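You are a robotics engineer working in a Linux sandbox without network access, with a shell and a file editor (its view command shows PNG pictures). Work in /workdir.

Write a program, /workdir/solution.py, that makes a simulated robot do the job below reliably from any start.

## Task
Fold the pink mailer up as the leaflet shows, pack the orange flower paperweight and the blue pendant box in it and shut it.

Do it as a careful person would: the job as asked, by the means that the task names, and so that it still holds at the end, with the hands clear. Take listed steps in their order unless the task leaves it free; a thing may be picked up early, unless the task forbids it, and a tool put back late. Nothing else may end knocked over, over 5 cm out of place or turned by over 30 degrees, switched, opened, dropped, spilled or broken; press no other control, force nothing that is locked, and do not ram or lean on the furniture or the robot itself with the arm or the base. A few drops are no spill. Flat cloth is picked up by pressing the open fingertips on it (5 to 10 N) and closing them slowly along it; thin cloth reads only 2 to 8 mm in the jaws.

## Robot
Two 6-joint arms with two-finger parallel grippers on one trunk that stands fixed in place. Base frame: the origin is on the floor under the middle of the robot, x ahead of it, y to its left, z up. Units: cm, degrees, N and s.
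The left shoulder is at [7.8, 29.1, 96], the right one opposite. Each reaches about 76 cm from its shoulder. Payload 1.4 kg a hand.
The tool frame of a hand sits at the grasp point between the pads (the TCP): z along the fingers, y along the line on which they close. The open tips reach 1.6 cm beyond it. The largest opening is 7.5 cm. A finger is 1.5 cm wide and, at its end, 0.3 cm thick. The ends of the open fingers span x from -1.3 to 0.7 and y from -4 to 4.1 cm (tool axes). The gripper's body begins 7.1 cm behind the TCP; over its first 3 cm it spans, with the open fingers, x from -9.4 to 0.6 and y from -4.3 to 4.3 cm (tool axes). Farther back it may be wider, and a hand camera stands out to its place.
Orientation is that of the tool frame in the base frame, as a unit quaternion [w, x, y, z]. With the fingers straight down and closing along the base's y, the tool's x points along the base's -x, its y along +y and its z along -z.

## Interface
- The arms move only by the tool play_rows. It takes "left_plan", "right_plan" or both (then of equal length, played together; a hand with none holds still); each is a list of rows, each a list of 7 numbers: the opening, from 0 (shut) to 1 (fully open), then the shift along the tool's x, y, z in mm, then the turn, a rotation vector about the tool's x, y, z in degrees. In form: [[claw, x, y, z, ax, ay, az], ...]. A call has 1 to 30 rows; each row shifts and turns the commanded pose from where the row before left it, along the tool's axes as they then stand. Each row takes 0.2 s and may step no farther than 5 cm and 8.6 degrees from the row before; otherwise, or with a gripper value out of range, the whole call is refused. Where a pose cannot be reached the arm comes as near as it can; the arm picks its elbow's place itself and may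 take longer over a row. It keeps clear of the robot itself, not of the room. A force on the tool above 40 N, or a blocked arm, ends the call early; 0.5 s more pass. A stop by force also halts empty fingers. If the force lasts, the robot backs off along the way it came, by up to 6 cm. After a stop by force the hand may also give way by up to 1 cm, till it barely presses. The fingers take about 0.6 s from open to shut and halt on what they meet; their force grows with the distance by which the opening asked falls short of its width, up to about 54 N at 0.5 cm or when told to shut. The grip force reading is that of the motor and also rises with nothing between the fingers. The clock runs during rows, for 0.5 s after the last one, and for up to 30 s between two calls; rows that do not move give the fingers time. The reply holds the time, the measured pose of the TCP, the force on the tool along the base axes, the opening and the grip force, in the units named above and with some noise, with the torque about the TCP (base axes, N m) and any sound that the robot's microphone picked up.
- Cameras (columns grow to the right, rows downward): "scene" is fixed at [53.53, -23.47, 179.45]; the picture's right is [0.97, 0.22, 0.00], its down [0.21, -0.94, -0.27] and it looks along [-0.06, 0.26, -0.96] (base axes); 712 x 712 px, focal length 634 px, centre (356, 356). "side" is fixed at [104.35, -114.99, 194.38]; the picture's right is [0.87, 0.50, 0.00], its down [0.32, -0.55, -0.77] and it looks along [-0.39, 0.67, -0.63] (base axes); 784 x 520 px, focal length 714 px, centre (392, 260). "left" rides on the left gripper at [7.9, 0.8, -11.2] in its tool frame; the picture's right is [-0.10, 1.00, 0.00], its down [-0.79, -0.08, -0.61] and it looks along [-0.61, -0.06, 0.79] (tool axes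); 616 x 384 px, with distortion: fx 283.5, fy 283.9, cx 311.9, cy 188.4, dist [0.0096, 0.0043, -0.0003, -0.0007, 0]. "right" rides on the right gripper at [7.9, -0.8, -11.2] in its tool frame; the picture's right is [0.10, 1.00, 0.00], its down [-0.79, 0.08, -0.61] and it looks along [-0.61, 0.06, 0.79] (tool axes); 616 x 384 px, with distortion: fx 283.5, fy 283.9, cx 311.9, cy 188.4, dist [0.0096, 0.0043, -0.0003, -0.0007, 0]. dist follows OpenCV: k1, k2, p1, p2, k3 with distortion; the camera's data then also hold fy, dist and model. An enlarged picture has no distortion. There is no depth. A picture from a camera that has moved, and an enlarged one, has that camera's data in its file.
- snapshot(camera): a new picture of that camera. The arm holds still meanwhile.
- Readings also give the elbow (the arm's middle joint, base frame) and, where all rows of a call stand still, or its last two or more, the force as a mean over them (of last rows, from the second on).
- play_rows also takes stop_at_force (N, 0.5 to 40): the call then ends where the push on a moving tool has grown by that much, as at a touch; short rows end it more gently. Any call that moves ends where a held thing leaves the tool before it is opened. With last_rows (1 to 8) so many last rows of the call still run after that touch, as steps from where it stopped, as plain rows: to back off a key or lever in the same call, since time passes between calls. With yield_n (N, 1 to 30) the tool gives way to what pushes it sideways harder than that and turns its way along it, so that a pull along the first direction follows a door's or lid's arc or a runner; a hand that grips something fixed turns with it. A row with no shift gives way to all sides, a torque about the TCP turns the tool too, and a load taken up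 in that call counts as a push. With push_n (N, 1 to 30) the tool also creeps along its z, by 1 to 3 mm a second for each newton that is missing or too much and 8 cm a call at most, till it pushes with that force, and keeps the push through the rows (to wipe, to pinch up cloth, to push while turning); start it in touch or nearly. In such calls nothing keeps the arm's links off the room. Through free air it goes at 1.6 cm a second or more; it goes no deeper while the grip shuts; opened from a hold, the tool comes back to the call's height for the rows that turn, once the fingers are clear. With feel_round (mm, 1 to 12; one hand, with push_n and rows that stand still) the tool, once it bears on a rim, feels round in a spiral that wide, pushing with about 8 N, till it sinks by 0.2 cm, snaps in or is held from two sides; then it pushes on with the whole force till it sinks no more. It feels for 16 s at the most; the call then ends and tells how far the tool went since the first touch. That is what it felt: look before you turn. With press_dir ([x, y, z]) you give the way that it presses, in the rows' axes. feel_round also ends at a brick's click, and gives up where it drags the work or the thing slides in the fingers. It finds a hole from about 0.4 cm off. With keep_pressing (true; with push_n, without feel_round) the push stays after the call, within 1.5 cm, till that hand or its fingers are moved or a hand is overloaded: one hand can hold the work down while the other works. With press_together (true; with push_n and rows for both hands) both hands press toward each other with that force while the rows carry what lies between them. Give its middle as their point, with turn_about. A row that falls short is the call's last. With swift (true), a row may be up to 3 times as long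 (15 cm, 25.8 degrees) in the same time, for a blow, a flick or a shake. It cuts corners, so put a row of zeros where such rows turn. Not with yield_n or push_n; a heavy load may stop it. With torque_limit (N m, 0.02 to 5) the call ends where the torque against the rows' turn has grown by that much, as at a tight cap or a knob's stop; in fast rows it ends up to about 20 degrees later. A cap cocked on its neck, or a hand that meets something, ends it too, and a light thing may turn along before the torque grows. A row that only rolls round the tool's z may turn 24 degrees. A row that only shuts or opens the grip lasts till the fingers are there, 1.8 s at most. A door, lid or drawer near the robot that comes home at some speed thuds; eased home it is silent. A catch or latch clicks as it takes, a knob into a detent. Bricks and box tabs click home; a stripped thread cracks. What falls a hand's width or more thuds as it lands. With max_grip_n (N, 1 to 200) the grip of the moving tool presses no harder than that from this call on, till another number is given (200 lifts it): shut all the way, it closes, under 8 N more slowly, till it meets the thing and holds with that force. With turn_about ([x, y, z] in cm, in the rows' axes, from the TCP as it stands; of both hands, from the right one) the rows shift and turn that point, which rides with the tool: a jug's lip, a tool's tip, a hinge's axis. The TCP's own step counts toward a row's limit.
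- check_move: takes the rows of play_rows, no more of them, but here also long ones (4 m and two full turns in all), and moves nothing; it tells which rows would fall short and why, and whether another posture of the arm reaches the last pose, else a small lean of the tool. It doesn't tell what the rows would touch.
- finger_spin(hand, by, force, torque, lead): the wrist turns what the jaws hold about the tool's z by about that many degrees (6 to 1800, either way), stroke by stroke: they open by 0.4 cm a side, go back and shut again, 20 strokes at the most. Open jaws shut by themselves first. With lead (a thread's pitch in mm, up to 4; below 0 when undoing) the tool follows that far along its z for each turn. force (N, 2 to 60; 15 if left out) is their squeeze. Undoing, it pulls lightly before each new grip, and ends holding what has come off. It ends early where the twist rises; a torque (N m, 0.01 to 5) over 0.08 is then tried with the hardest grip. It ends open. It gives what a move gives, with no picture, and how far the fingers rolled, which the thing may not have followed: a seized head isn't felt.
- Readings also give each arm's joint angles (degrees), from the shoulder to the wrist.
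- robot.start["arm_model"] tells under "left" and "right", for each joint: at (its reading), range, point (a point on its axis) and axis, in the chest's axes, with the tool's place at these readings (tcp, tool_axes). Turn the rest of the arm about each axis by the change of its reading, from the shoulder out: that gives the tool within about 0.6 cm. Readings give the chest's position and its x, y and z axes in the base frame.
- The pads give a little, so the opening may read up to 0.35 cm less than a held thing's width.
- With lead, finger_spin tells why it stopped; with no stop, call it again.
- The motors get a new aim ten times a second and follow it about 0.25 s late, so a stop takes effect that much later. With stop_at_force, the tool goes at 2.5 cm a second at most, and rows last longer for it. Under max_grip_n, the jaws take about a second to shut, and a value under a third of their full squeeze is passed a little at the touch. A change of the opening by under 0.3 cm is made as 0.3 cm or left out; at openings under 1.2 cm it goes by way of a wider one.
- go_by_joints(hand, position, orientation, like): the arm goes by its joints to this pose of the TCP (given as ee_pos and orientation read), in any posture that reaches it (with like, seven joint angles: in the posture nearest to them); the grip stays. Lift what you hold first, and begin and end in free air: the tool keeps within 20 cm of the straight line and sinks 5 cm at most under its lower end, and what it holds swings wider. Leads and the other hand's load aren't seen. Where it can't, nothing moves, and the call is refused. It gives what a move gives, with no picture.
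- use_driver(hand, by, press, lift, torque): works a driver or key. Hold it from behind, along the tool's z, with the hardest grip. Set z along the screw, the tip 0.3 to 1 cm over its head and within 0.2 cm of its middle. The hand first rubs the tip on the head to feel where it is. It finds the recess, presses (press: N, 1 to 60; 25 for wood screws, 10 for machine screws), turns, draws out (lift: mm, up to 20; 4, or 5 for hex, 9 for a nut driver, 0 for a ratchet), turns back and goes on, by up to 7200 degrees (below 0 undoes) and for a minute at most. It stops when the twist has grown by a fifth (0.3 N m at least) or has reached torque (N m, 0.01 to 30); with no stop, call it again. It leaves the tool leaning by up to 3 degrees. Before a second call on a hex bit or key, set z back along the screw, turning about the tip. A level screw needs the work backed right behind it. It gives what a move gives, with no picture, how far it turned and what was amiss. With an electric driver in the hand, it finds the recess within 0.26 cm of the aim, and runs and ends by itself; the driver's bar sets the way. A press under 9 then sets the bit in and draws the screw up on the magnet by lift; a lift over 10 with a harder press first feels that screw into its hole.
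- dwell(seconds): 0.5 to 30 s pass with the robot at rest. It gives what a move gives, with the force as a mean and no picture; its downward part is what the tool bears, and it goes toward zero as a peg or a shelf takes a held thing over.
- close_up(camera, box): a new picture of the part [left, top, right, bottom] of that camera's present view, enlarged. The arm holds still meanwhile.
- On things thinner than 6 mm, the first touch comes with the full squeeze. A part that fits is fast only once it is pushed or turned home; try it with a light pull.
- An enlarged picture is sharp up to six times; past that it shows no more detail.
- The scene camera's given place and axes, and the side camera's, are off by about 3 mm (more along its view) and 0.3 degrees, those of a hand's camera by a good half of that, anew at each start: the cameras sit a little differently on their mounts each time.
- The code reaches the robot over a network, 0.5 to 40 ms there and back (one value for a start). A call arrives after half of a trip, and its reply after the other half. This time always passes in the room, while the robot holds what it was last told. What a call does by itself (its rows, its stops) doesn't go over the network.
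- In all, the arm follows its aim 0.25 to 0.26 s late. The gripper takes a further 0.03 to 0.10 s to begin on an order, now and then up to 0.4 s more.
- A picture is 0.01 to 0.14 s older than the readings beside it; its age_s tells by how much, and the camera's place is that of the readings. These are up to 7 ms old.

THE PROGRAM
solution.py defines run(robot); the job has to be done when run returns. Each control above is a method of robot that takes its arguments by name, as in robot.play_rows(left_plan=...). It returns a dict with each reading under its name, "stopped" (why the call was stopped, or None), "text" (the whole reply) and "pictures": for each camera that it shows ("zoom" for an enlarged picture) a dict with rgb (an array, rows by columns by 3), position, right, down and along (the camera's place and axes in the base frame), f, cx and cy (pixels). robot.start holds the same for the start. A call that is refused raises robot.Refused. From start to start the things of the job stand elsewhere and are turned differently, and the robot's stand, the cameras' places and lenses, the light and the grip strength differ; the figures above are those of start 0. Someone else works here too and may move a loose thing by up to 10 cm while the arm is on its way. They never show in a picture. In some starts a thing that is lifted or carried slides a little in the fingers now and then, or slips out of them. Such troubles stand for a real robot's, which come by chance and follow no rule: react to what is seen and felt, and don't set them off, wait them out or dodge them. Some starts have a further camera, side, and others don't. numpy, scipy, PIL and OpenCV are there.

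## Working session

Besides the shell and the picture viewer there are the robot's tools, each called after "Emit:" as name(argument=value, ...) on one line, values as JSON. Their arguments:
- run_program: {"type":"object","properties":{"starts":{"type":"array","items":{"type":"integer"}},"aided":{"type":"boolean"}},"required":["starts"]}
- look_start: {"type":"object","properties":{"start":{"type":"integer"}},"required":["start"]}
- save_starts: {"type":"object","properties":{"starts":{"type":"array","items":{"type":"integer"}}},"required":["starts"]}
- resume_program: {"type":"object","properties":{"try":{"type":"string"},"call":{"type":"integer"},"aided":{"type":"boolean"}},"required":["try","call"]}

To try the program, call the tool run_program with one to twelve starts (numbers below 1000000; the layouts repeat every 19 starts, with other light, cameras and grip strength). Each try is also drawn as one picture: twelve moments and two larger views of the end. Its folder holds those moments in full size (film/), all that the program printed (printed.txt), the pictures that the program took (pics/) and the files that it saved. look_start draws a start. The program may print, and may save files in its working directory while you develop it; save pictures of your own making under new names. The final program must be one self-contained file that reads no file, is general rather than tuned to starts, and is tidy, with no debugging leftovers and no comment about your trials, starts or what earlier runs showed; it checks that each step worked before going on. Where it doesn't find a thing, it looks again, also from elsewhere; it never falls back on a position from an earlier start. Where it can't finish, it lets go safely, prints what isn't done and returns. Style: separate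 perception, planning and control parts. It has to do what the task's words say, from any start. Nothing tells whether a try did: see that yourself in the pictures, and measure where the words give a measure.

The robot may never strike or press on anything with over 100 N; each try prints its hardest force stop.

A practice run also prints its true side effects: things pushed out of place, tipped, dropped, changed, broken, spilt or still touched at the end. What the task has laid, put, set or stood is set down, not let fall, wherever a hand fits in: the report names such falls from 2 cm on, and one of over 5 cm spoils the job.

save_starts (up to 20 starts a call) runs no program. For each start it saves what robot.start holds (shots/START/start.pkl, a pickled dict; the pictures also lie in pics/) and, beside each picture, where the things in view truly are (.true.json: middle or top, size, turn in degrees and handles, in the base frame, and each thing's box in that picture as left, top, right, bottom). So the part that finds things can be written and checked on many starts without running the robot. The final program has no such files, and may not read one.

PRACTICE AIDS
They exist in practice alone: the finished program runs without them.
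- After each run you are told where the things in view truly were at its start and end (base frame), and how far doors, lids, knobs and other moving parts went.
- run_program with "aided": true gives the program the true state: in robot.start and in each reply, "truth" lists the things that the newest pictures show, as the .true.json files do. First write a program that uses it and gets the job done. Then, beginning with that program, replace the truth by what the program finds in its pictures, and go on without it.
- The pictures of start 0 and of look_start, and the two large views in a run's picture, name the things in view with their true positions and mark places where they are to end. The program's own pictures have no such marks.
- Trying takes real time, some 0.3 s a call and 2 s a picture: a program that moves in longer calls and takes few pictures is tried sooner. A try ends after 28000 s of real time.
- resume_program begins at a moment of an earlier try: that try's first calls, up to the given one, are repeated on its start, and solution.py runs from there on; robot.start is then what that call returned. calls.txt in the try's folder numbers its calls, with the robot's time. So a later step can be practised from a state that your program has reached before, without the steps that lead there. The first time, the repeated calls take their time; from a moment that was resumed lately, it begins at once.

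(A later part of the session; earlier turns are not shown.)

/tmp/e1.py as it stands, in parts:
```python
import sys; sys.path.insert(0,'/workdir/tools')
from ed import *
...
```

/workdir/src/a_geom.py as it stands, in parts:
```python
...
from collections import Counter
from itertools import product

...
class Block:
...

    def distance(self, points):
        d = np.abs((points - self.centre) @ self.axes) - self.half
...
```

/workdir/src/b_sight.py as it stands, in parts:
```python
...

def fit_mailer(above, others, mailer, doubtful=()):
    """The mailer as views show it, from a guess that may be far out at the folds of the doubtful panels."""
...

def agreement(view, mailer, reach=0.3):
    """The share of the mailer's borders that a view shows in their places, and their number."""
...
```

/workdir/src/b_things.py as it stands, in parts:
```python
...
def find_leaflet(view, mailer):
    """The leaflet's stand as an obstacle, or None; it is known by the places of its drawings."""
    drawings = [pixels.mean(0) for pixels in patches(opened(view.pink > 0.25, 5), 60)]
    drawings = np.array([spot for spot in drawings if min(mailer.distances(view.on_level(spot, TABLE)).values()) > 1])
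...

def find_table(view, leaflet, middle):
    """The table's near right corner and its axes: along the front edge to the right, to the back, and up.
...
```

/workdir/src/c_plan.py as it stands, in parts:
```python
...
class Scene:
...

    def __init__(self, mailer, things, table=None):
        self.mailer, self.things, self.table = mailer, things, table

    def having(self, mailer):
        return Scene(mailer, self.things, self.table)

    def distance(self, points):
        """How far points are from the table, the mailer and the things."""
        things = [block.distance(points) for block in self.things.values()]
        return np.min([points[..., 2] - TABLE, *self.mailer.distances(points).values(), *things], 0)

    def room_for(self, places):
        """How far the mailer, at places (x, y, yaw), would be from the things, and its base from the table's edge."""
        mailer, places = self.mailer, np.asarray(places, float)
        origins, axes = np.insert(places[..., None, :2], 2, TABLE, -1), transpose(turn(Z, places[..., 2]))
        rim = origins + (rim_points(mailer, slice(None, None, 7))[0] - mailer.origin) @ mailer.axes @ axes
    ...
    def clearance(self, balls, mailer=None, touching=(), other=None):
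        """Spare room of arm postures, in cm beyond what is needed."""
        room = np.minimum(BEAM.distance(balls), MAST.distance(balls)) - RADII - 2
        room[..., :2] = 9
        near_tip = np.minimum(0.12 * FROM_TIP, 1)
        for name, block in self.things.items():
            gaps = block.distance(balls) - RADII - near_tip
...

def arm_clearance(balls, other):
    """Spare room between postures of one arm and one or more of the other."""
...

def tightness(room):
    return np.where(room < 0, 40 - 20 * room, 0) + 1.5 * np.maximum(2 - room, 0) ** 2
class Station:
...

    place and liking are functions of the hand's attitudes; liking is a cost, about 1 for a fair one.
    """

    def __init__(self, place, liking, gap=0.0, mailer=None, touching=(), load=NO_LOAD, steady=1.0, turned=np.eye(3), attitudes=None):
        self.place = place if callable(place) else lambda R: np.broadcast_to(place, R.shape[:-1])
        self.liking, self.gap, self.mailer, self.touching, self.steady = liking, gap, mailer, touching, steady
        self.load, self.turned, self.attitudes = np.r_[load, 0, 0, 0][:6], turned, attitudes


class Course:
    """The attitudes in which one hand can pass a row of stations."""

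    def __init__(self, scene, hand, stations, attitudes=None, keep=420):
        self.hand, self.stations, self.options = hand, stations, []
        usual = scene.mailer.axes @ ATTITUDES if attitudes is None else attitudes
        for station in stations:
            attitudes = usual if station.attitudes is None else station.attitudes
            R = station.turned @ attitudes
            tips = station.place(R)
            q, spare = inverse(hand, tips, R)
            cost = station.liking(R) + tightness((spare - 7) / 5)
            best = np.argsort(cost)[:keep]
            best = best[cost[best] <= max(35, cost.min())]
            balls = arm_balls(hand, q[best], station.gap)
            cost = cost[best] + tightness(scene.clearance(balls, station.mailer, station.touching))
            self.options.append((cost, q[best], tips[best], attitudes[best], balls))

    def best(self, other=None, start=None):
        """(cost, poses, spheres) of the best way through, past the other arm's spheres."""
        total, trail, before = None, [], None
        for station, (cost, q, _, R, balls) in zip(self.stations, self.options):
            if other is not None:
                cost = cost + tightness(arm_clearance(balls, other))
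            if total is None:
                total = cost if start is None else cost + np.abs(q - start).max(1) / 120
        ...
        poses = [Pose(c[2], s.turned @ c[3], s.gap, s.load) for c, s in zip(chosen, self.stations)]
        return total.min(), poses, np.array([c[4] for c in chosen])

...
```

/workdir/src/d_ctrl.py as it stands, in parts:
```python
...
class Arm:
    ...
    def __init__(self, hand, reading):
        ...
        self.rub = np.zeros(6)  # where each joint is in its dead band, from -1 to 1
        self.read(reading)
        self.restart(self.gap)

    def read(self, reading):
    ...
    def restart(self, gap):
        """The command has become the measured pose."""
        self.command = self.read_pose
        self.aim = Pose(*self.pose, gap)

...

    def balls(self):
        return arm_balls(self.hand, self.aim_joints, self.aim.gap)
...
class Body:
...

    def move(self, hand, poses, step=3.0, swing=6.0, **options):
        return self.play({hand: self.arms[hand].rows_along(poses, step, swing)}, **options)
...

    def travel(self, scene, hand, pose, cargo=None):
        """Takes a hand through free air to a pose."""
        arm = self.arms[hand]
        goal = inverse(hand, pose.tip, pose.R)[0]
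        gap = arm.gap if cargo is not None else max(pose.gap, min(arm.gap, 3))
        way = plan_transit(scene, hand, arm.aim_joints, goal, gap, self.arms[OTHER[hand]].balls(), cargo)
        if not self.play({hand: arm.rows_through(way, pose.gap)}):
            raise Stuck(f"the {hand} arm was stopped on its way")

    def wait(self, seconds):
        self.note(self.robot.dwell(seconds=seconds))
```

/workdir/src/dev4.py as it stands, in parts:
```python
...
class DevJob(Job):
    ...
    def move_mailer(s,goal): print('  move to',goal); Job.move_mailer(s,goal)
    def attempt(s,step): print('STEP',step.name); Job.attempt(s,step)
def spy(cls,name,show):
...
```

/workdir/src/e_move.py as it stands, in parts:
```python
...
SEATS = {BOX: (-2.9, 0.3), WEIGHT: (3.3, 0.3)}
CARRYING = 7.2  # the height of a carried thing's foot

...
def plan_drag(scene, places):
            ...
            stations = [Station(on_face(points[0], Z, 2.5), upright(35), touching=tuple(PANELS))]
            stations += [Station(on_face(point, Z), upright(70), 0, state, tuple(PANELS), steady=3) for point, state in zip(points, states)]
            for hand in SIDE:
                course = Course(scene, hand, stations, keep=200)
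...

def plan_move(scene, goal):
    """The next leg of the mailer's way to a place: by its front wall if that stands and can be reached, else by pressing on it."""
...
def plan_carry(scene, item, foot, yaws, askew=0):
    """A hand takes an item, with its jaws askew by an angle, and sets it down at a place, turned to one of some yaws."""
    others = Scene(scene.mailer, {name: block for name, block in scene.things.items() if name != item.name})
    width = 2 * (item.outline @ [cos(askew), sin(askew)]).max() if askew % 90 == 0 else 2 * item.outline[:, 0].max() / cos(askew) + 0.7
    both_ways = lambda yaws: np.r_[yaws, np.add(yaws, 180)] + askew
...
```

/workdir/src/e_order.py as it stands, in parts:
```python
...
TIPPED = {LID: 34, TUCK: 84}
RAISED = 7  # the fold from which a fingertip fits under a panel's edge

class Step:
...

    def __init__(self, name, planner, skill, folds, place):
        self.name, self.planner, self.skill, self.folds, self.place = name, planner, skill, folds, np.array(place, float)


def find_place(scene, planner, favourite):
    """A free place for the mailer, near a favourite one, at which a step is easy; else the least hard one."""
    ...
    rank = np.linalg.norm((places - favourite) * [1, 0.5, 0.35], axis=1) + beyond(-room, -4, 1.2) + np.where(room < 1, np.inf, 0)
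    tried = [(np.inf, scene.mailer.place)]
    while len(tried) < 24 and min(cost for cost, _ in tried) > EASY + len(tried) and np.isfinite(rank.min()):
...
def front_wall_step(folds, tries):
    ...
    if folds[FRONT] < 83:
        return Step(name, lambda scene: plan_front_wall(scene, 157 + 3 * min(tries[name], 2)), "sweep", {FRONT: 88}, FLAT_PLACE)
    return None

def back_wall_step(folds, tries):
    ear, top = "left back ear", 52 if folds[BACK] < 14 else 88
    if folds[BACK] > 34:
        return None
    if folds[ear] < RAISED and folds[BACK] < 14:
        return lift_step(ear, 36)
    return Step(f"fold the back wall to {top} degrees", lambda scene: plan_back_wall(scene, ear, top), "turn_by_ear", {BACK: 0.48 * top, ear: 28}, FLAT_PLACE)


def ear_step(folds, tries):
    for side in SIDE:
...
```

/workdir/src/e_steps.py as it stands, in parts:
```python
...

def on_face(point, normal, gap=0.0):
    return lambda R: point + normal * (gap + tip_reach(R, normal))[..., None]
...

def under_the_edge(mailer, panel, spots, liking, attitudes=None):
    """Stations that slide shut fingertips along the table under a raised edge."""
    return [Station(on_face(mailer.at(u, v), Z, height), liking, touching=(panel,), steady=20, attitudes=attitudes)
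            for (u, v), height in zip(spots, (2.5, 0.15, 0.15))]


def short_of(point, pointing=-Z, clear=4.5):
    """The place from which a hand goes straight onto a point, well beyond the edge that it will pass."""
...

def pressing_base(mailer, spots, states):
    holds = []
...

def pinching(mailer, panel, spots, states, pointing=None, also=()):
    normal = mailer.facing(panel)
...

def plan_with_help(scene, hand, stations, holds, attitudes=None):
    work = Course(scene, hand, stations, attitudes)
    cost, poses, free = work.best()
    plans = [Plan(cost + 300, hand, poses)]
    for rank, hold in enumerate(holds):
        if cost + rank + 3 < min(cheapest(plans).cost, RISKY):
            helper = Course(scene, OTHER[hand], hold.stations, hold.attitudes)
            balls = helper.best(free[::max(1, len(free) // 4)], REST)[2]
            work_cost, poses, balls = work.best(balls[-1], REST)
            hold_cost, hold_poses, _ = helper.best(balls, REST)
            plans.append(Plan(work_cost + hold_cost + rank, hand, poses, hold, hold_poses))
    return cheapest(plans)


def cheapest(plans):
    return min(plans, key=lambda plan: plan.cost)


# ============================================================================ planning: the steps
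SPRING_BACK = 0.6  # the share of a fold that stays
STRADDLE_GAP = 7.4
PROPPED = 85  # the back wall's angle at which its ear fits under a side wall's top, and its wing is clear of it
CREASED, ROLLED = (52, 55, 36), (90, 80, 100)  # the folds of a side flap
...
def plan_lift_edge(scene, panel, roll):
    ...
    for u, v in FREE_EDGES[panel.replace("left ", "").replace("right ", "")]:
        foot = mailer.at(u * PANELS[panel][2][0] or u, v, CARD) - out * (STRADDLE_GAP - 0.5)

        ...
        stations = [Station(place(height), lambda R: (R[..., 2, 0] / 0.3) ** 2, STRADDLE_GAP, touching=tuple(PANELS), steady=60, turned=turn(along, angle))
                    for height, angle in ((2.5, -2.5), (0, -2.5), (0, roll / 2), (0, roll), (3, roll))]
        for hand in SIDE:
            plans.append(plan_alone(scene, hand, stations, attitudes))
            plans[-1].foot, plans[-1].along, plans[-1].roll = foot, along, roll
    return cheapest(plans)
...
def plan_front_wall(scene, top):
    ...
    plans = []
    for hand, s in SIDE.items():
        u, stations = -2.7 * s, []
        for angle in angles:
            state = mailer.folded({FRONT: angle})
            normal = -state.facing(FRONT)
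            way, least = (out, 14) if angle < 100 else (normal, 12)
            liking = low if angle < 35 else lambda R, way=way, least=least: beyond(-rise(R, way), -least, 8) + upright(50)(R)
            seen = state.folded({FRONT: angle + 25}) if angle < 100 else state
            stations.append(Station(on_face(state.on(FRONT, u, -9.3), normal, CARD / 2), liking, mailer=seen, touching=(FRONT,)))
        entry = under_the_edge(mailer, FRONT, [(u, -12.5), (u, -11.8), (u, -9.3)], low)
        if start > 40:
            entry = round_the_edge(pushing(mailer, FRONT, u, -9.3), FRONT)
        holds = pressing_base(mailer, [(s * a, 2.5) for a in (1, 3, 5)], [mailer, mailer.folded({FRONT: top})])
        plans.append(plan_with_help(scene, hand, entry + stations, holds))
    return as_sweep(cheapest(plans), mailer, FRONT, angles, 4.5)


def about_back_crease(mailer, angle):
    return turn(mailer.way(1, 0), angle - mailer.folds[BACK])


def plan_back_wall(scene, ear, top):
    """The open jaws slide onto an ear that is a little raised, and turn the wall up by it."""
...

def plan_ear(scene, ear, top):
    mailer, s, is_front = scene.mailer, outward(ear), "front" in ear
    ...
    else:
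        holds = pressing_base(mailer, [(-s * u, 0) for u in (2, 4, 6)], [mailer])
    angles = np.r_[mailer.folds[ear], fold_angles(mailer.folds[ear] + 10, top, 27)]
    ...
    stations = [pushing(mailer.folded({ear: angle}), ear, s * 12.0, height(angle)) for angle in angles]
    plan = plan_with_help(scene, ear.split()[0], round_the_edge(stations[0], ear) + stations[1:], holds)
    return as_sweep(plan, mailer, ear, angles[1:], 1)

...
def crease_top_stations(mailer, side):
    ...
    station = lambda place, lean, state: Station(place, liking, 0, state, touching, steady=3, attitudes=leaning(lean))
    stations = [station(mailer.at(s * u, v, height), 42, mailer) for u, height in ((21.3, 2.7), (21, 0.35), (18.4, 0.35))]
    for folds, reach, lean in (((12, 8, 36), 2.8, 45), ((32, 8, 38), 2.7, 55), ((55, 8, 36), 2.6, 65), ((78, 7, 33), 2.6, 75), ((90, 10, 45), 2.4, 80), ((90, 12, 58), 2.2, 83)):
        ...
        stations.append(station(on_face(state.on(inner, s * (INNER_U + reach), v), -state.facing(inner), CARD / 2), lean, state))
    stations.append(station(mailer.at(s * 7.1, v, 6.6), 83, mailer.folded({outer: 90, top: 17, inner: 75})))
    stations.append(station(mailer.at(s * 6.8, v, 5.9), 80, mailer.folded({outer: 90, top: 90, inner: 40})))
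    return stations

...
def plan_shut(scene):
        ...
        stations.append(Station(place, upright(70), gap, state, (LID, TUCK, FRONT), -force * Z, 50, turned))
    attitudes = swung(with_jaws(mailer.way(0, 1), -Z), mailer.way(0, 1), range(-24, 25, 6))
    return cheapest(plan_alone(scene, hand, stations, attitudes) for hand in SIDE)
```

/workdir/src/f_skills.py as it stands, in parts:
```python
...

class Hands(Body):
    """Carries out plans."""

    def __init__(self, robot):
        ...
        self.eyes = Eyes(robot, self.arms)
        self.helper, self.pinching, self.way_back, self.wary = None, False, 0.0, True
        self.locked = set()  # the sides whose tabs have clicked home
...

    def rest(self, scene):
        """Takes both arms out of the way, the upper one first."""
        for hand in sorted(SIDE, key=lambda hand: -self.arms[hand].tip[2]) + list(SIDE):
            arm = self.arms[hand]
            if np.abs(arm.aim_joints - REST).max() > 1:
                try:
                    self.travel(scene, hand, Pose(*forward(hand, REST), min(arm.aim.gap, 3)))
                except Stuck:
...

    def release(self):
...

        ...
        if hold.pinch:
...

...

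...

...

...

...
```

```bash
cd /workdir && cat > tools/ed.py <<'E'
def _p(f): return f if '/' in f or '.' in f else f'/workdir/src/{f}.py'
def sub(f,a,b,n=1):
    f=_p(f); s=open(f).read(); assert s.count(a)>=1,(f,a); open(f,'w').write(s.replace(a,b) if n==0 else s.replace(a,b,n))
def between(f,a,b,new):
    f=_p(f); s=open(f).read(); i=s.index(a); j=s.index(b,i+1) if b else len(s); open(f,'w').write(s[:i]+new+s[j:])
E
mkdir -p bak && cp -r src bak/src_ctx14 && python3 /tmp/e1.py; timeout 200 python3 /tmp/a3.py | head -3
cat > /tmp/e2.py <<'E'
import sys; sys.path.insert(0,'/workdir/tools')
from ed import *
# ---- planner: commanded postures
between('c_plan','    def __init__(self, mailer, things, table=None):','    def distance(self, points):','''    def __init__(self, mailer, things, table=None):
        self.mailer, self.things, self.table = mailer, things, table
        self.misreadings = {hand: Misreading(hand) for hand in SIDE}

    def having(self, mailer):
        scene = copy.copy(self)
        scene.mailer = mailer
        return scene

    def without(self, name):
        scene = copy.copy(self)
        scene.things = {other: block for other, block in self.things.items() if other != name}
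        return scene

''')
sub('c_plan','''        room = np.minimum(BEAM.distance(balls), MAST.distance(balls)) - RADII - 2
        room[..., :2] = 9
        near_tip = np.minimum(0.12 * FROM_TIP, 1)
''','''        room, near_tip = trunk_clearance(balls)[..., None], np.minimum(0.12 * FROM_TIP, 1)
''')
between('c_plan','def arm_clearance','def tightness','''def trunk_clearance(balls):
    return (np.minimum(BEAM.distance(balls), MAST.distance(balls)) - RADII)[..., 2:].min(-1) - 2


def arm_clearance(balls, other):
    """Spare room between postures of one arm and one or more of the other."""
    other = other.reshape(-1, 3)
    other = np.c_[other, np.resize(RADII, len(other))]
    other = np.float32(other[np.unique(np.round(other / 0.6), axis=0, return_index=True)[1]])
    near, far = np.float32(balls - other[0, :3]), other[:, :3] - other[0, :3]
    squares = (near**2).sum(-1)[..., None] + (far**2).sum(-1) - 2 * near @ far.T
    return ((np.sqrt(np.abs(squares)) - other[:, 3]).min(-1) - RADII).min(-1) - 1.3


''')
sub('c_plan','''    place and liking are functions of the hand's attitudes; liking is a cost, about 1 for a fair one.
    """
''','''    place and liking are functions of the hand's attitudes; liking is a cost, about 1 for a fair one.
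    load is the push that is planned there, strain the hardest that it may come to.
    """
''')
sub('c_plan','''        self.load, self.turned, self.attitudes = np.r_[load, 0, 0, 0][:6], turned, attitudes
''','''        self.load, self.turned, self.attitudes = np.r_[load, 0, 0, 0][:6], turned, attitudes
        self.strain = self.load

    def straining(self, more):
        station = copy.copy(self)
        station.strain = self.strain + np.r_[more, 0, 0, 0][:6]
        return station
''')
between('c_plan','class Course:','    def best(self','''class Course:
    """The attitudes in which one hand can pass a row of stations.

    A soft arm pushes by being sent beyond where it is, so that posture needs room as well as the true one.
    """

    def __init__(self, scene, hand, stations, attitudes=None, keep=360):
        self.hand, self.stations, self.options = hand, stations, []
        usual = scene.mailer.axes @ ATTITUDES if attitudes is None else attitudes
        for station in stations:
            attitudes = usual if station.attitudes is None else station.attitudes
            R = station.turned @ attitudes
            tips = station.place(R)
            q, spare = inverse(hand, tips, R)
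            cost = station.liking(R) + tightness((spare - 7) / 5)
            best = np.argsort(cost)[:keep]
            best = best[cost[best] <= max(35, cost.min())]
            sent = scene.misreadings[hand].reading(tips[best], R[best])
            sent += give(hand, sent, station.strain)
            balls = arm_balls(hand, np.stack([q[best], sent], 1), station.gap)
            room = np.minimum(scene.clearance(balls[:, 0], station.mailer, station.touching), trunk_clearance(balls[:, 1]) + 0.5)
            cost = cost[best] + tightness(np.minimum(room, (to_limits(sent) - 3) / 2))
            self.options.append((cost, q[best], tips[best], attitudes[best], balls if station.strain.any() else balls[:, :1]))

''')
sub('c_plan','tightness(arm_clearance(balls, other))','tightness(arm_clearance(balls, other).min(-1))')
sub('c_plan','return total.min(), poses, np.array([c[4] for c in chosen])','return total.min(), poses, np.array([c[4][[0, -1]] for c in chosen])')
sub('e_move','    others = Scene(scene.mailer, {name: block for name, block in scene.things.items() if name != item.name})\n','    others = scene.without(item.name)\n')

# ---- steps
between('e_steps','def under_the_edge','def short_of','''def under_the_edge(mailer, panel, spots, liking, attitudes=None):
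    """Stations that slide shut fingertips under a raised edge, clear of the table, on which they would jam."""
    return [Station(on_face(mailer.at(u, v), Z, height), liking, touching=(panel,), steady=20, attitudes=attitudes)
            for (u, v), height in zip(spots, (2.5, 0.5, 0.5))]


''')
between('e_steps','def pressing_base','def pinching(','''def pressing_base(mailer, spots, states, front=-HALF_DEPTH):
    """The holds that press on the base, behind a line, with both tips of the open jaws, so that it can't turn either."""
    holds = []
    for u, v in spots:
        fits = lambda R, v=v: beyond(np.abs(R[..., 1] @ mailer.way(0, PRESS_GAP / 2)), v - front, 0.15)
        above = Station(on_face(mailer.at(u, v, 2.5), Z, CARD), lambda R, fits=fits: upright(38)(R) + fits(R), PRESS_GAP, touching=("base",))
        down = [Station(on_face(mailer.at(u, v), Z, CARD), upright(38 * len(states)), PRESS_GAP, state, ("base",), steady=30) for state in states]
        holds.append(Hold([above, *down], mailer.axes @ LEVEL_JAWS, press=19))
    return holds


''')
sub('e_steps','def on_face(point','''PRESS_GAP = 5.0
LEVEL_JAWS = swung(swung(FINGERS_DOWN, Y, range(-56, 57, 8)), Z, range(0, 360, 15))


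def on_face(point''')
between('e_steps','def plan_with_help','def cheapest','''def plan_with_help(scene, hand, stations, holds, attitudes=None):
    work = Course(scene, hand, stations, attitudes)
    cost, poses, free = work.best()
    plans = [Plan(cost + 300, hand, poses)]
    push = max((station.strain[:3] * [1, 1, 0] for station in stations), key=np.linalg.norm)
    for rank, hold in enumerate(holds):
        if cost + rank + 3 < min(cheapest(plans).cost, RISKY):
            *first, last = hold.stations
            pressing = [last.straining(force - hold.press * Z * (not last.load.any())) for force in (0 * push, -push)]
            helper = Course(scene, OTHER[hand], first + pressing, hold.attitudes)
            balls = helper.best(free[::max(1, len(free) // 4)], REST)[2]
            work_cost, poses, balls = work.best(balls[-2:], REST)
            hold_cost, hold_poses, _ = helper.best(balls, REST)
            plans.append(Plan(work_cost + hold_cost + rank, hand, poses, hold, hold_poses[:-1]))
    return cheapest(plans)


''')
sub('e_steps','STRADDLE_GAP = 7.4\n','STRADDLE_GAP, STRADDLE_PRESS = 7.4, 26\n')
sub('e_steps','out * (STRADDLE_GAP - 0.5)','out * (STRADDLE_GAP - 0.8)')
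sub('e_steps','''                    for height, angle in ((2.5, -2.5), (0, -2.5), (0, roll / 2), (0, roll), (3, roll))]
''','''                    for height, angle in ((2.5, -2.5), (0, -2.5), (0, roll / 2), (0, roll), (3, roll))]
        down = -STRADDLE_PRESS * Z
        stations[1:4] = [station.straining(np.r_[down, share * np.cross(-out * STRADDLE_GAP / 2, down)]) for station, share in zip(stations[1:4], (0.5, 0.9, 0.8))]
''')
between('e_steps','    for hand, s in SIDE.items():\n        u, stations = -2.7','def about_back_crease','''    for hand, s in SIDE.items():
        u, stations = -2.7 * s, []
        for angle in angles:
            state = mailer.folded({FRONT: angle})
            normal = -state.facing(FRONT)
            way, least = (out, 14) if angle < 100 else (normal, 12)
            liking = low if angle < 35 else lambda R, way=way, least=least: beyond(-rise(R, way), -least, 8) + upright(50)(R)
            seen = state.folded({FRONT: angle + 25}) if angle < 100 else state
            station = Station(on_face(state.on(FRONT, u, -9.3), normal, CARD / 2), liking, mailer=seen, touching=(FRONT,))
            stations.append(station.straining(-normal * np.interp(angle, [130, 150], [7.5, 14])))
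        entry = under_the_edge(mailer, FRONT, [(u, -12.5), (u, -11.8), (u, -9.4)], low)
        if start > 40:
            entry = round_the_edge(pushing(mailer, FRONT, u, -9.3), FRONT)
        holds = pressing_base(mailer, [(s * a, 2.8) for a in (-0.5, 1.5, 3.5)], [mailer, mailer.folded({FRONT: top})], front=0.9)
        plans.append(plan_with_help(scene, hand, entry + stations, holds))
    return as_sweep(cheapest(plans), mailer, FRONT, angles, 4.5)


''')
between('e_steps','def plan_back_wall','def plan_ear','''def ear_stroke(mailer, ear, top):
    """Stations at which the open jaws slide onto an ear that is a little raised, and turn the back wall up by it."""
    s, slant = outward(ear), 48
    held, wall = mailer.folded({ear: slant}), mailer.frames()[BACK][1]
    gap = np.clip((4.73 * sin(min(mailer.folds[ear], slant)) + 0.8) / cos(slant), 2.6, 4.5)
    depth = (0.2 + gap / 2 * cos(slant)) / sin(slant)
    grip = lambda state: state.on(ear, s * (EAR_U + depth), 7.4)
    normal, touching, out = held.facing(ear), (ear, BACK), wall @ [s, 0, 0]
    attitudes = swung(with_jaws(normal, -held.frames()[ear][1] @ [s, 0, 0]), normal, range(-50, 51, 5))
    stations = [Station(grip(held) + shift, whichever, gap, state, touching, steady=steady, attitudes=attitudes)
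                for shift, state, steady in ((4.3 * out + 2.5 * wall[:, 2], mailer, 0), (3.9 * out, mailer, 50), (0, held, 50))]
    for angle in fold_angles(mailer.folds[BACK], top, 16)[1:]:
        state = held.folded({BACK: angle})
        stations.append(Station(grip(state), upright(120), CARD, state, touching, NO_LOAD, 50, about_back_crease(mailer, angle), attitudes))
    return stations


def plan_back_wall(scene, ear):
    """The wrist needs two strokes for it; the base is held all the while, since it would tip up between them."""
    states = [scene.mailer] + [scene.mailer.folded({BACK: 21, ear: 26})] * int(scene.mailer.folds[BACK] < 14)
    strokes = [ear_stroke(state, ear, top) for state, top in zip(states, (52, 88)[-len(states):])]
    stations = sum(strokes, [])
    holds = pressing_base(scene.mailer, [(-outward(ear) * u, 0) for u in (1, 3, 5)], [station.mailer for station in stations[::3]] + [stations[-1].mailer])
    plan = plan_with_help(scene, ear.split()[0], stations, holds)
    plan.strokes = list(zip(states, (plan.poses[:len(strokes[0])], plan.poses[len(strokes[0]):])))
    return plan


''')
sub('e_steps','[(-s * u, 0) for u in (2, 4, 6)], [mailer])','[(-s * u, 0) for u in (1, 3, 5)], [mailer])')
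sub('e_steps','''    plan = plan_with_help(scene, ear.split()[0], round_the_edge(stations[0], ear) + stations[1:], holds)
''','''    strained = [station.straining(3.5 * station.mailer.facing(ear)) for station in stations[1:]]
    plan = plan_with_help(scene, ear.split()[0], round_the_edge(stations[0], ear) + strained, holds)
''')
sub('e_steps','((21.3, 2.7), (21, 0.35), (18.4, 0.35))','((21.3, 2.7), (21, 0.7), (18.6, 0.7))')
sub('e_steps','''mailer.folded({outer: 90, top: 17, inner: 75})))
''','''mailer.folded({outer: 90, top: 17, inner: 75})).straining(-28 * Z - 9 * out))
''')
sub('e_steps','''mailer.folded({outer: 90, top: 90, inner: 40})))
''','''mailer.folded({outer: 90, top: 90, inner: 40})).straining(-26 * Z - 3 * out))
''')
sub('e_steps','''    attitudes = swung(with_jaws(mailer.way(0, 1), -Z), mailer.way(0, 1), range(-24, 25, 6))
''','''    stations[-2] = stations[-2].straining(-13 * Z)
    attitudes = swung(with_jaws(mailer.way(0, 1), -Z), mailer.way(0, 1), range(-24, 25, 6))
''')
sub('e_move','''            stations += [Station(on_face(point, Z), upright(70), 0, state, tuple(PANELS), steady=3) for point, state in zip(points, states)]
''','''            stations += [Station(on_face(point, Z), upright(70), 0, state, tuple(PANELS), steady=3).straining(-DRAG_PRESS * Z) for point, state in zip(points, states)]
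''')
sub('e_move','CARRYING = 7.2','DRAG_PRESS = 8\nCARRYING = 7.2')
sub('e_move','def plan_move(','''def plan_pull_out(scene):
    """One hand stops the leaflet, whose stand rests on the blank, while the other slides the blank from under it."""
    mailer, leaflet = scene.mailer, scene.things["leaflet"]
    rim, (along, inward, up) = rim_points(mailer, slice(None))[0], leaflet.axes.T
    foot, away = leaflet.centre - leaflet.axes @ (leaflet.half * [0, 1, 1]), -np.cross(Z, along)
    caught = rim[leaflet.distance(rim + Z).argmin()]
    ways = turn(Z, np.arange(-45, 46, 15)) @ away
    places = mailer.place + (max((foot - caught) @ away, 0) + 4) * ways / (ways @ away)[:, None]
    end = places[(np.minimum(scene.without("leaflet").room_for(places), 1.5) + 2 * ways @ away).argmax()]
    holds = []
    for beside, height in ((0, 4), (0, 9), (6, 6), (-6, 6)):
        point = foot + along * np.clip((caught - foot) @ along + beside, -19, 19) + height * up
        holds.append(Hold([Station(on_face(point, -inward, gap), whichever, touching=("leaflet",), steady=30) for gap in (3, 0.1)], press=0))
    states, plans = [mailer.put(place) for place in np.linspace(mailer.place, end, 3)], []
    for (rank, spot), hand in product(enumerate([(0, 0), (6, 0), (-6, 0), (11.5, 0), (-11.5, 0)]), SIDE):
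        stations = [Station(on_face(state.at(*spot, CARD), Z, height), upright(60), PRESS_GAP, state, tuple(PANELS), -press * Z, 30)
                    for state, height, press in [(mailer, 2.5, 0)] + [(state, 0, 2 * DRAG_PRESS) for state in states]]
        plans.append(plan_with_help(scene, hand, stations, holds, LEVEL_JAWS))
        plans[-1].cost, plans[-1].end = plans[-1].cost + 3 * rank, end
        if plans[-1].cost < 25:
            break
    return cheapest(plans)


def plan_move(''')
between('e_order','def back_wall_step','def ear_step','''def back_wall_step(folds, tries):
    ear = "left back ear"
    if folds[BACK] > 34:
        return None
    if folds[ear] < RAISED and folds[BACK] < 14:
        return lift_step(ear, 36)
    return Step("fold up the back wall", lambda scene: plan_back_wall(scene, ear), "turn_by_ear", {BACK: 42, ear: 27}, FLAT_PLACE)


''')
sub('e_order','"sweep", {FRONT: 88}, FLAT_PLACE)','"sweep", {FRONT: 92, **SPLAYED}, FLAT_PLACE)')
sub('e_order','RAISED = 7  #','SPLAYED = {"left front ear": -40, "right front ear": -40}  # by the side flaps, when the front wall is folded far over\nRAISED = 10  #')
sub('e_order','def find_place(scene, planner, favourite):','def find_place(scene, planner, favourite, elsewhere):')
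sub('e_order','''    tried = [(np.inf''','''    rank[stride(places, scene.mailer.place) < 5 * elsewhere] = np.inf
    tried = [(np.inf''')

# ---- control
between('d_ctrl','    def __init__(self, robot):\n        self.robot, self.heard','    def move(self, hand','''    def __init__(self, robot):
        self.robot, self.heard = robot, ""
        self.arms = {hand: Arm(hand, robot.start) for hand in SIDE}

    def note(self, reading):
        self.heard += "".join(line for line in reading["text"].splitlines() if line.startswith("heard"))
        for arm in self.arms.values():
            if arm.hand + "_ee_pos" in reading:
                arm.read(reading)
        return reading

    def play(self, plans, **options):
        """Plays rows; tells whether they ran to their end, or were stopped because something left the jaws."""
        count = max(map(len, plans.values()))
        plans = {hand: rows + [[rows[-1][0], 0, 0, 0, 0, 0, 0]] * (count - len(rows)) for hand, rows in plans.items()}
        for first in range(0, count, 30):
            try:
                reply = self.note(self.robot.play_rows(**{hand + "_plan": rows[first:first + 30] for hand, rows in plans.items()}, **options))
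            except self.robot.Refused as refusal:
                for hand, rows in plans.items():
                    self.arms[hand].take_back(rows[first:])
                raise Stuck(str(refusal))
            if reply["stopped"]:
                for arm in self.arms.values():
                    arm.restart(arm.aim.gap)
                if "left the tool" in reply["text"]:
                    return False
                raise Stuck("an arm was stopped by what it met")
            if short := dict(re.findall(r"(left|right) hand out of reach\\D*(\\d+)", reply["text"])):
                for hand, rows in plans.items():
                    self.arms[hand].take_back(rows[first + min(map(int, short.values())) - (hand in short):])
                    self.arms[hand].adrift |= hand in short
                raise Stuck("an arm fell short")
        return True

    def send_afresh(self, hand):
        """Sends an arm in free air to its aim outright, when it isn't known just where rows have left its command."""
        arm = self.arms[hand]
        tip, R = forward(hand, arm.misreading.reading(arm.aim.tip, arm.aim.R))
        self.note(self.robot.go_by_joints(hand=hand, position=list(tip - R @ TIP), orientation=list(np.roll(Rotation.from_matrix(R).as_quat(), 1))))
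        arm.command, arm.adrift = (tip, R), False

''')
sub('d_ctrl','''        self.read(reading)
        self.restart(self.gap)
''','''        self.read(reading)
        self.restart(self.gap)
''')
sub('d_ctrl','''        self.command = self.read_pose
        self.aim''','''        self.command, self.adrift = self.read_pose, False
        self.aim''')
between('d_ctrl','    def travel(self','    def wait(self','''    def travel(self, scene, hand, pose, cargo=None):
        """Takes a hand through free air to a pose; the jaws change their opening where there is most room for that."""
        arm = self.arms[hand]
        goal = inverse(hand, pose.tip, pose.R)[0]
        gap = arm.aim.gap if np.abs(goal - REST).max() < 1 else pose.gap
        width = arm.gap if cargo is not None else gap if arm.at_rest else max(gap, arm.gap)
        way = plan_transit(scene, hand, arm.aim_joints, goal, width, self.arms[OTHER[hand]].balls(), cargo)
        rows = arm.rows_through(way, gap)
        if not self.play({hand: rows + (arm.rows_to(pose) if gap != pose.gap else [])}):
            raise Stuck(f"something left the {hand} hand on its way")

''')
sub('d_ctrl','    def balls(self):','''    @property
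    def at_rest(self):
        return np.abs(self.aim_joints - REST).max() < 1

    def balls(self):''')

between('f_skills','    def rest(self, scene):','    def let_go(self','''    def rest(self, scene):
        """Takes both arms out of the way, the upper one first."""
        for hand in sorted(SIDE, key=lambda hand: -self.arms[hand].tip[2]) * 3:
            arm = self.arms[hand]
            try:
                if not arm.at_rest:
                    self.travel(scene, hand, Pose(*forward(hand, REST), FULL_GAP))
                if arm.adrift:
                    self.send_afresh(hand)
            except (Stuck, self.robot.Refused):
                with suppress(Stuck):
                    self.move(hand, [arm.aim.but(3 * Z - 3 * arm.aim.R[:, 2], load=NO_LOAD)], step=1.5)

    def release(self):
        """Frees both hands from whatever they hold or press on, the helping one last."""
        for hand in sorted(SIDE, key=lambda hand: hand == self.helper):
            arm = self.arms[hand]
            if not arm.at_rest:
                with suppress(Stuck):
                    self.let_go(hand, min(max(arm.gap + 1.5, 3), FULL_GAP))
        self.helper = None

    def pinch(self, hand, pose, force, thickness=CARD):
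        """Shuts the jaws on card, and makes sure that they have it."""
        self.move(hand, [pose.but(gap=0)] * 4, max_grip_n=force)
        if not EMPTY < self.arms[hand].gap < thickness + 0.5:
            raise Stuck(f"the {hand} hand missed the card")

    def take_hold(self, scene, plan):
        hand, hold, poses = OTHER[plan.hand], plan.hold, plan.hold_poses
        self.approach(scene, hand, poses[0])
        self.move(hand, poses[1:2], step=1.2)
        gap = 0 if hold.pinch else poses[1].gap
        if hold.pinch:
            self.pinch(hand, poses[1], hold.pinch, hold.thickness)
        turning = [pose.but(gap=0) for pose in poses[2:5] if pose.load.any()]
        self.move(hand, [poses[1].but(gap=gap, load=-hold.press * Z), *turning], step=0.6, swing=3)
        self.helper, self.held, self.pinching = hand, self.arms[hand].aim, bool(hold.pinch)
        self.way_back = max(np.linalg.norm(poses[1].tip - poses[0].tip), 4.5)

''')
sub('f_skills','self.helper, self.pinching, self.way_back, self.wary = None, False, 0.0, True','self.helper, self.held, self.pinching, self.way_back, self.wary = None, None, False, 0.0, True')
sub('f_skills','\n\nclass Hands(Body):','\nEMPTY = -9  # what shut jaws read with nothing between them\n\n\nclass Hands(Body):')
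sub('f_skills','if arm.gap > 0.12 and arm.grip > 3 and gap:','if arm.gap > EMPTY and arm.grip > 3 and pose.gap < arm.gap + 0.2:')
sub('f_skills','''        arm, helper = self.arms[hand], self.arms[self.helper]
        held = helper.aim
''','''        arm, helper, held = self.arms[hand], self.arms[self.helper], self.held
''')
sub('f_skills','def lift_edge(self, scene, plan, press=26, grip=20):','def lift_edge(self, scene, plan, grip=20):')
sub('f_skills','down = -press * Z\n\n        def rolled','down = -STRADDLE_PRESS * Z\n\n        def rolled')
between('f_skills','    def turn_by_ear','    def squeeze_flap','''    def turn_pinched(self, hand, poses, grip, swing):
        """Pinches card at the first pose, turns it through the others, holds it there, and lets go of it on the way back."""
        self.pinch(hand, poses[0], grip)
        turning = [pose.but(gap=0) for pose in poses[1:]]
        self.work(hand, turning, step=0.6, swing=swing)
        self.wait(10)
        self.work(hand, turning[-2:-4:-1], step=0.6, swing=swing)
        self.let_go(hand, poses[0].gap)

    def turn_by_ear(self, scene, plan):
        self.take_hold(scene, plan)
        for mailer, poses in plan.strokes:
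            self.travel(scene.having(mailer), plan.hand, poses[0])
            self.move(plan.hand, poses[1:3], step=0.9)
            self.turn_pinched(plan.hand, poses[2:], 28, 3)
        self.let_go(self.helper)

    def turn_flap(self, scene, plan):
        self.take_hold(scene, plan)
        self.travel(scene, plan.hand, plan.poses[0])
        self.move(plan.hand, plan.poses[1:2], step=1.2)
        self.turn_pinched(plan.hand, plan.poses[1:], 35, 4)
        self.let_go(self.helper)

''')
sub('f_skills','''        self.move(hand, [poses[1].but(gap=0)] * 3, max_grip_n=20)
        if self.arms[hand].gap > 0.05:
            self.move(hand, [pose.but(gap=0) for pose in poses[2:]], step=1.5, swing=4)
        self.let_go(hand)
''','''        self.pinch(hand, poses[1], 20)
        self.move(hand, [pose.but(gap=0) for pose in poses[2:]], step=1.5, swing=4)
        self.let_go(hand)

    def pull_out(self, scene, plan):
        hand, (above, *sliding) = plan.hand, plan.poses
        pull = np.r_[TABLE_FRICTION * 2 * DRAG_PRESS * unit(sliding[-1].tip - sliding[0].tip), 0, 0, 0]
        self.take_hold(scene, plan)
        self.travel(scene, hand, above)
        self.move(hand, [sliding[0].but(load=NO_LOAD), sliding[0]] + [pose.but(load=pose.load + pull) for pose in sliding + sliding[-1:]], step=0.5)
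        self.let_go(hand)
        self.let_go(self.helper)
''')
sub('f_skills','def drag(self, scene, plan, press=8):','def drag(self, scene, plan, press=DRAG_PRESS):')
sub('a_geom','from itertools','from contextlib import suppress\nfrom itertools')

# ---- perception
between('b_sight','def fit_mailer','def agreement','''def search_fold(views, mailer, panel):
    """The fold of a panel at which it, and what hangs on it, matches the views best."""

    def likeness(angle):
        matches = np.concatenate([Edges(mailer.folded({panel: angle}), view, 0.25, carried_by(panel)).matches for view in views])
        return (matches - 0.35).sum() - abs(angle - mailer.folds[panel]) / 20

    lowest = 0 if PANELS[panel][0] == "base" else -52 if "ear" in panel or panel == "lid" else -12
    return max(np.arange(lowest, 121, 2 if panel in ("back wall", "lid") else 4), key=likeness)


def ill_fitting(views, mailer):
    """The panels whose borders aren't where the views should show them."""
    edges = [Edges(mailer, view, 0.3) for view in views]
    matches, panels = np.concatenate([e.matches for e in edges]), np.concatenate([RIM_PANELS[e.which] for e in edges])
    return [name for k, name in enumerate(PANELS) if k and (panels == k).sum() > 8 and matches[panels == k].mean() < 0.3]


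def fit_mailer(above, others, mailer, doubtful=()):
    """The mailer as views show it, from a guess that may be far out at the folds of the doubtful panels."""
    mailer = fit_place(above, mailer)
    others = [panned(view, adjust(lambda x: [(mailer, panned(view, x))], [0.5] * 3, (0.8, 0.5, 0.3))) for view in others]
    for panel in doubtful:
        mailer = mailer.folded({panel: search_fold((above, *others), mailer, panel)})
    spreads = [0.5, 0.5, 2] + [6 if name in doubtful else 2.5 for name in PANELS][1:]

    def model(x):
        state, twists = nudged(mailer, x[:len(spreads)]), x[len(spreads):].reshape(-1, 3)
        return [(state, above)] + [(state, panned(view, twist)) for view, twist in zip(others, twists)]

    fitted = model(adjust(model, spreads + [0.3] * 3 * len(others), (0.6, 0.45, 0.3, 0.2, 0.2)))
    mailer, views = fitted[0][0], [view for _, view in fitted]
    more = [panel for panel in ill_fitting(views, mailer) if panel not in doubtful]
    return fit_mailer(above, views[1:], mailer, [panel for panel in PANELS if panel in (*doubtful, *more)]) if more else mailer


''')
between('b_things','    drawings = [pixels.mean(0)','def find_table','''    drawings = np.array([pixels.mean(0) for pixels in patches(opened(view.pink > 0.25, 5), 60) if len(pixels) * (view.depth(mailer.origin) / view.f) ** 2 < 150])
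    axes = turn(Z, np.arange(-170, -9)) @ turn(X, -LEAFLET_SLANT)
    layouts, options = np.insert(DRAWINGS, 1, 0, 1) @ transpose(axes), [(2.6, None, None)]
    for spot, k in product(drawings[:4], range(len(DRAWINGS))):
        feet = view.on_level(spot, TABLE + layouts[0, k, 2]) - layouts[:, k]
        misses = np.linalg.norm(view.project(feet[:, None] + layouts)[..., None, :] - drawings, axis=-1).min(-1) * view.depth(feet)[:, None] / view.f
        misses = np.minimum(misses, 4).mean(1)
        options.append((misses.min(), feet[misses.argmin()], axes[misses.argmin()]))
    _, foot, axes = min(options, key=lambda option: option[0])
    return None if foot is None else Block((-21, 0, 0), (21, 25, 31), foot, axes)


''')

# ---- job
sub('g_job','''            ("fold up the front wall", lambda''','''            ("free the blank", self.free_blank),
            ("fold up the front wall", lambda''')
sub('g_job','''            if self.eyes.in_place(self.mailer) and np.median(self.eyes.calibrate(self.mailer, shots)) > 0.6:
''','''            if self.eyes.in_place(self.mailer) and np.median(self.eyes.calibrate(self.mailer, shots)) > 0.6:
                self.scene.misreadings = {hand: arm.misreading for hand, arm in self.hands.arms.items()}
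''')
sub('g_job','''        """Takes in whatever a view from above shows of the board and the items."""
''','''        """Takes in whatever a view from above shows of the leaflet, the board and the items."""
        if leaflet := find_leaflet(view, self.mailer):
            self.scene.things["leaflet"] = leaflet
''')
between('g_job','    def move_mailer','    def attempt','''    def free_blank(self):
        """Slides the blank from under the leaflet's stand, if that rests on it."""
        for _ in range(4):
            if self.scene.things["leaflet"].distance(rim_points(self.mailer, slice(None))[0] + 0.5 * Z).min() > 0.3:
                return
            self.attempt(Step("pull the blank from under the leaflet", plan_pull_out, "pull_out", {}, None))

    def move_mailer(self, goal):
        """Takes the mailer toward a place, leg by leg, as long as that gets it nearer."""
        setbacks = 0
        while (left := stride(self.mailer.place, goal)) > 2 and setbacks < 3:
            plan = plan_move(self.scene, goal)
            if plan.cost > RISKY:
                return
            (self.hands.drag if plan.hold_poses else self.hands.shift)(self.scene, plan)
            self.scene.mailer = self.mailer.put(plan.end)
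            self.look()
            setbacks += stride(self.mailer.place, goal) > left - 1

    def make_room(self, planner, favourite, elsewhere=False):
        """A plan for a step, for which the mailer is first moved if it has to be, or if the step keeps failing where it is."""
        plan = planner(self.scene)
        for again in (False, True):
            if favourite is not None and (plan.cost > (FAIR if again else EASY) or elsewhere and not again):
                self.move_mailer(find_place(self.scene, planner, favourite, elsewhere and not again))
                plan = planner(self.scene)
        if plan.cost > RISKY:
            raise Stuck("the arms can't get at it")
        return plan

''')
sub('g_job','def attempt(self, step):','def attempt(self, step, elsewhere=False):')
sub('g_job','self.make_room(step.planner, step.place)','self.make_room(step.planner, step.place, elsewhere)')
sub('g_job','            self.attempt(step)\n','            self.attempt(step, tries[step.name] in (2, 4))\n')
sub('g_job','if tries[step.name] == 5:','if tries[step.name] == 6:')
sub('e_order','name, planner, skill, folds, np.array(place, float)','name, planner, skill, folds, place')
sub('dev4','''    def make_room(s,planner,fav):
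        p=Job.make_room(s,planner,fav)''','''    def make_room(s,planner,fav,e=False):
        p=Job.make_room(s,planner,fav,e)''')
sub('dev4',"def attempt(s,step): print('STEP',step.name); Job.attempt(s,step)","def attempt(s,step,e=False): print('STEP',step.name,'call',s.hands.robot.n); Job.attempt(s,step,e)")
sub('tools/dry.py','def attempt(s,step): s.name=step.name; Job.attempt(s,step)','def attempt(s,step,e=False): s.name=step.name; Job.attempt(s,step,e)')
sub('tools/dry.py','def make_room(s,planner,fav):','def make_room(s,planner,fav,e=False):')
sub('tools/dry.py','p=Job.make_room(s,planner,fav)','p=Job.make_room(s,planner,fav,e)')
sub('tools/dry.py','        fs=H.fold_side\n','''        po=H.pull_out
        def pull_out(sc,p): po(sc,p); job.scene.mailer=job.mailer.put(p.end); print('   pulled to',p.end)
        H.pull_out=pull_out
        fs=H.fold_side
''')
E
python3 /tmp/e2.py && cat > /tmp/a9.py <<'E'
import sys; sys.path.insert(0,'/workdir/tools')
from lib import *
L=pickle.load(open('/workdir/pics/layouts.pkl','rb'))
def show(b): return np.r_[(b.centre-b.axes@(b.half*[0,1,1]))[:2],np.degrees(np.arctan2(b.axes[1,0],b.axes[0,0]))] if b else np.full(3,np.nan)
for s in range(19):
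    b=Block((0,0,0),(1,1,1)); b.__dict__.update(L[s][3]); t=time.time(); n=find_leaflet(View(pic(f'shots/{s}/pics/000_scene.png')),Mailer(L[s][0],L[s][1])); print(s,show(n)-show(b),end=' ')
print(time.time()-t)
for s in (7,0,14,15):
  run=f'083_start{s}'; print(run)
  for f in sorted(glob.glob(f'runs/{run}/pics/*_scene.png'))[1:40:3]: print(show(find_leaflet(View(pic(f)),Mailer((40,10),0))).round(),end='')
  print()
E
timeout 300 python3 /tmp/a9.py
```

```text
19
[ 0.03  0.04  0.1   0.06  0.02 -0.04] [0.1  0.16 0.28 0.11 0.15 0.28] [ 0  0  0 11 11 11]
[[ 0.2   0.47  0.28 -0.67 -0.09  0.16  0.08 -0.17  0.08  0.15  0.06  0.28  0.45  0.19  0.31  0.22  0.34 -0.04 -0.4 ]
0 [0.31 0.1  1.  ] 1 [0.47 0.02 2.  ] 2 [0.12 0.04 1.  ] 3 [ 0.2  -0.15  1.  ] 4 [1.05 0.08 5.  ] 5 [ 0.27 -0.16  1.  ] 6 [ 0.41 -0.44  3.  ] 7 [ 0.2  -0.05  1.  ] 8 [ 0.45 -0.03  2.  ] 9 [ 0.11 -0.18  1.  ] 10 [ 0.11 -0.07  1.  ] 11 [0.25 0.18 1.  ] 12 [0.82 0.82 2.  ] 13 [ 0.2  -0.23  1.  ] 14 [0.06 0.17 0.  ] 15 [0. 0. 0.] 16 [0.05 0.05 1.  ] 17 [ 0.38 -0.05  2.  ] 18 [ 0.14 -0.11  1.  ] 0.11628842353820801
083_start7
[ 73.  24. -78.][ 67.  30. -93.][ 72.  28. -84.][ 76.  28. -78.][ 77.  29. -78.][ 64.  28. -97.][ 64.  27. -94.]
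083_start0
[ 56.  36. -34.][ 56.  36. -34.][ 61.  48. -35.][ 61.  49. -37.][ 61.  50. -39.][ 61.  50. -39.]
083_start14
[ 52.  36. -56.][ 52.  36. -55.][ 52.  36. -56.][ 52.  36. -56.]
083_start15
[ 48.  32. -61.][ 48.  32. -61.][ 48.  33. -61.][ 48.  33. -61.][ 48.  33. -61.][ 48.  33. -61.][ 48.  33. -61.][ 48.  33. -61.][ 48.  33. -61.][ 48.  33. -61.][ 48.  33. -61.][ 48.  33. -61.][ 48.  33. -61.]
```

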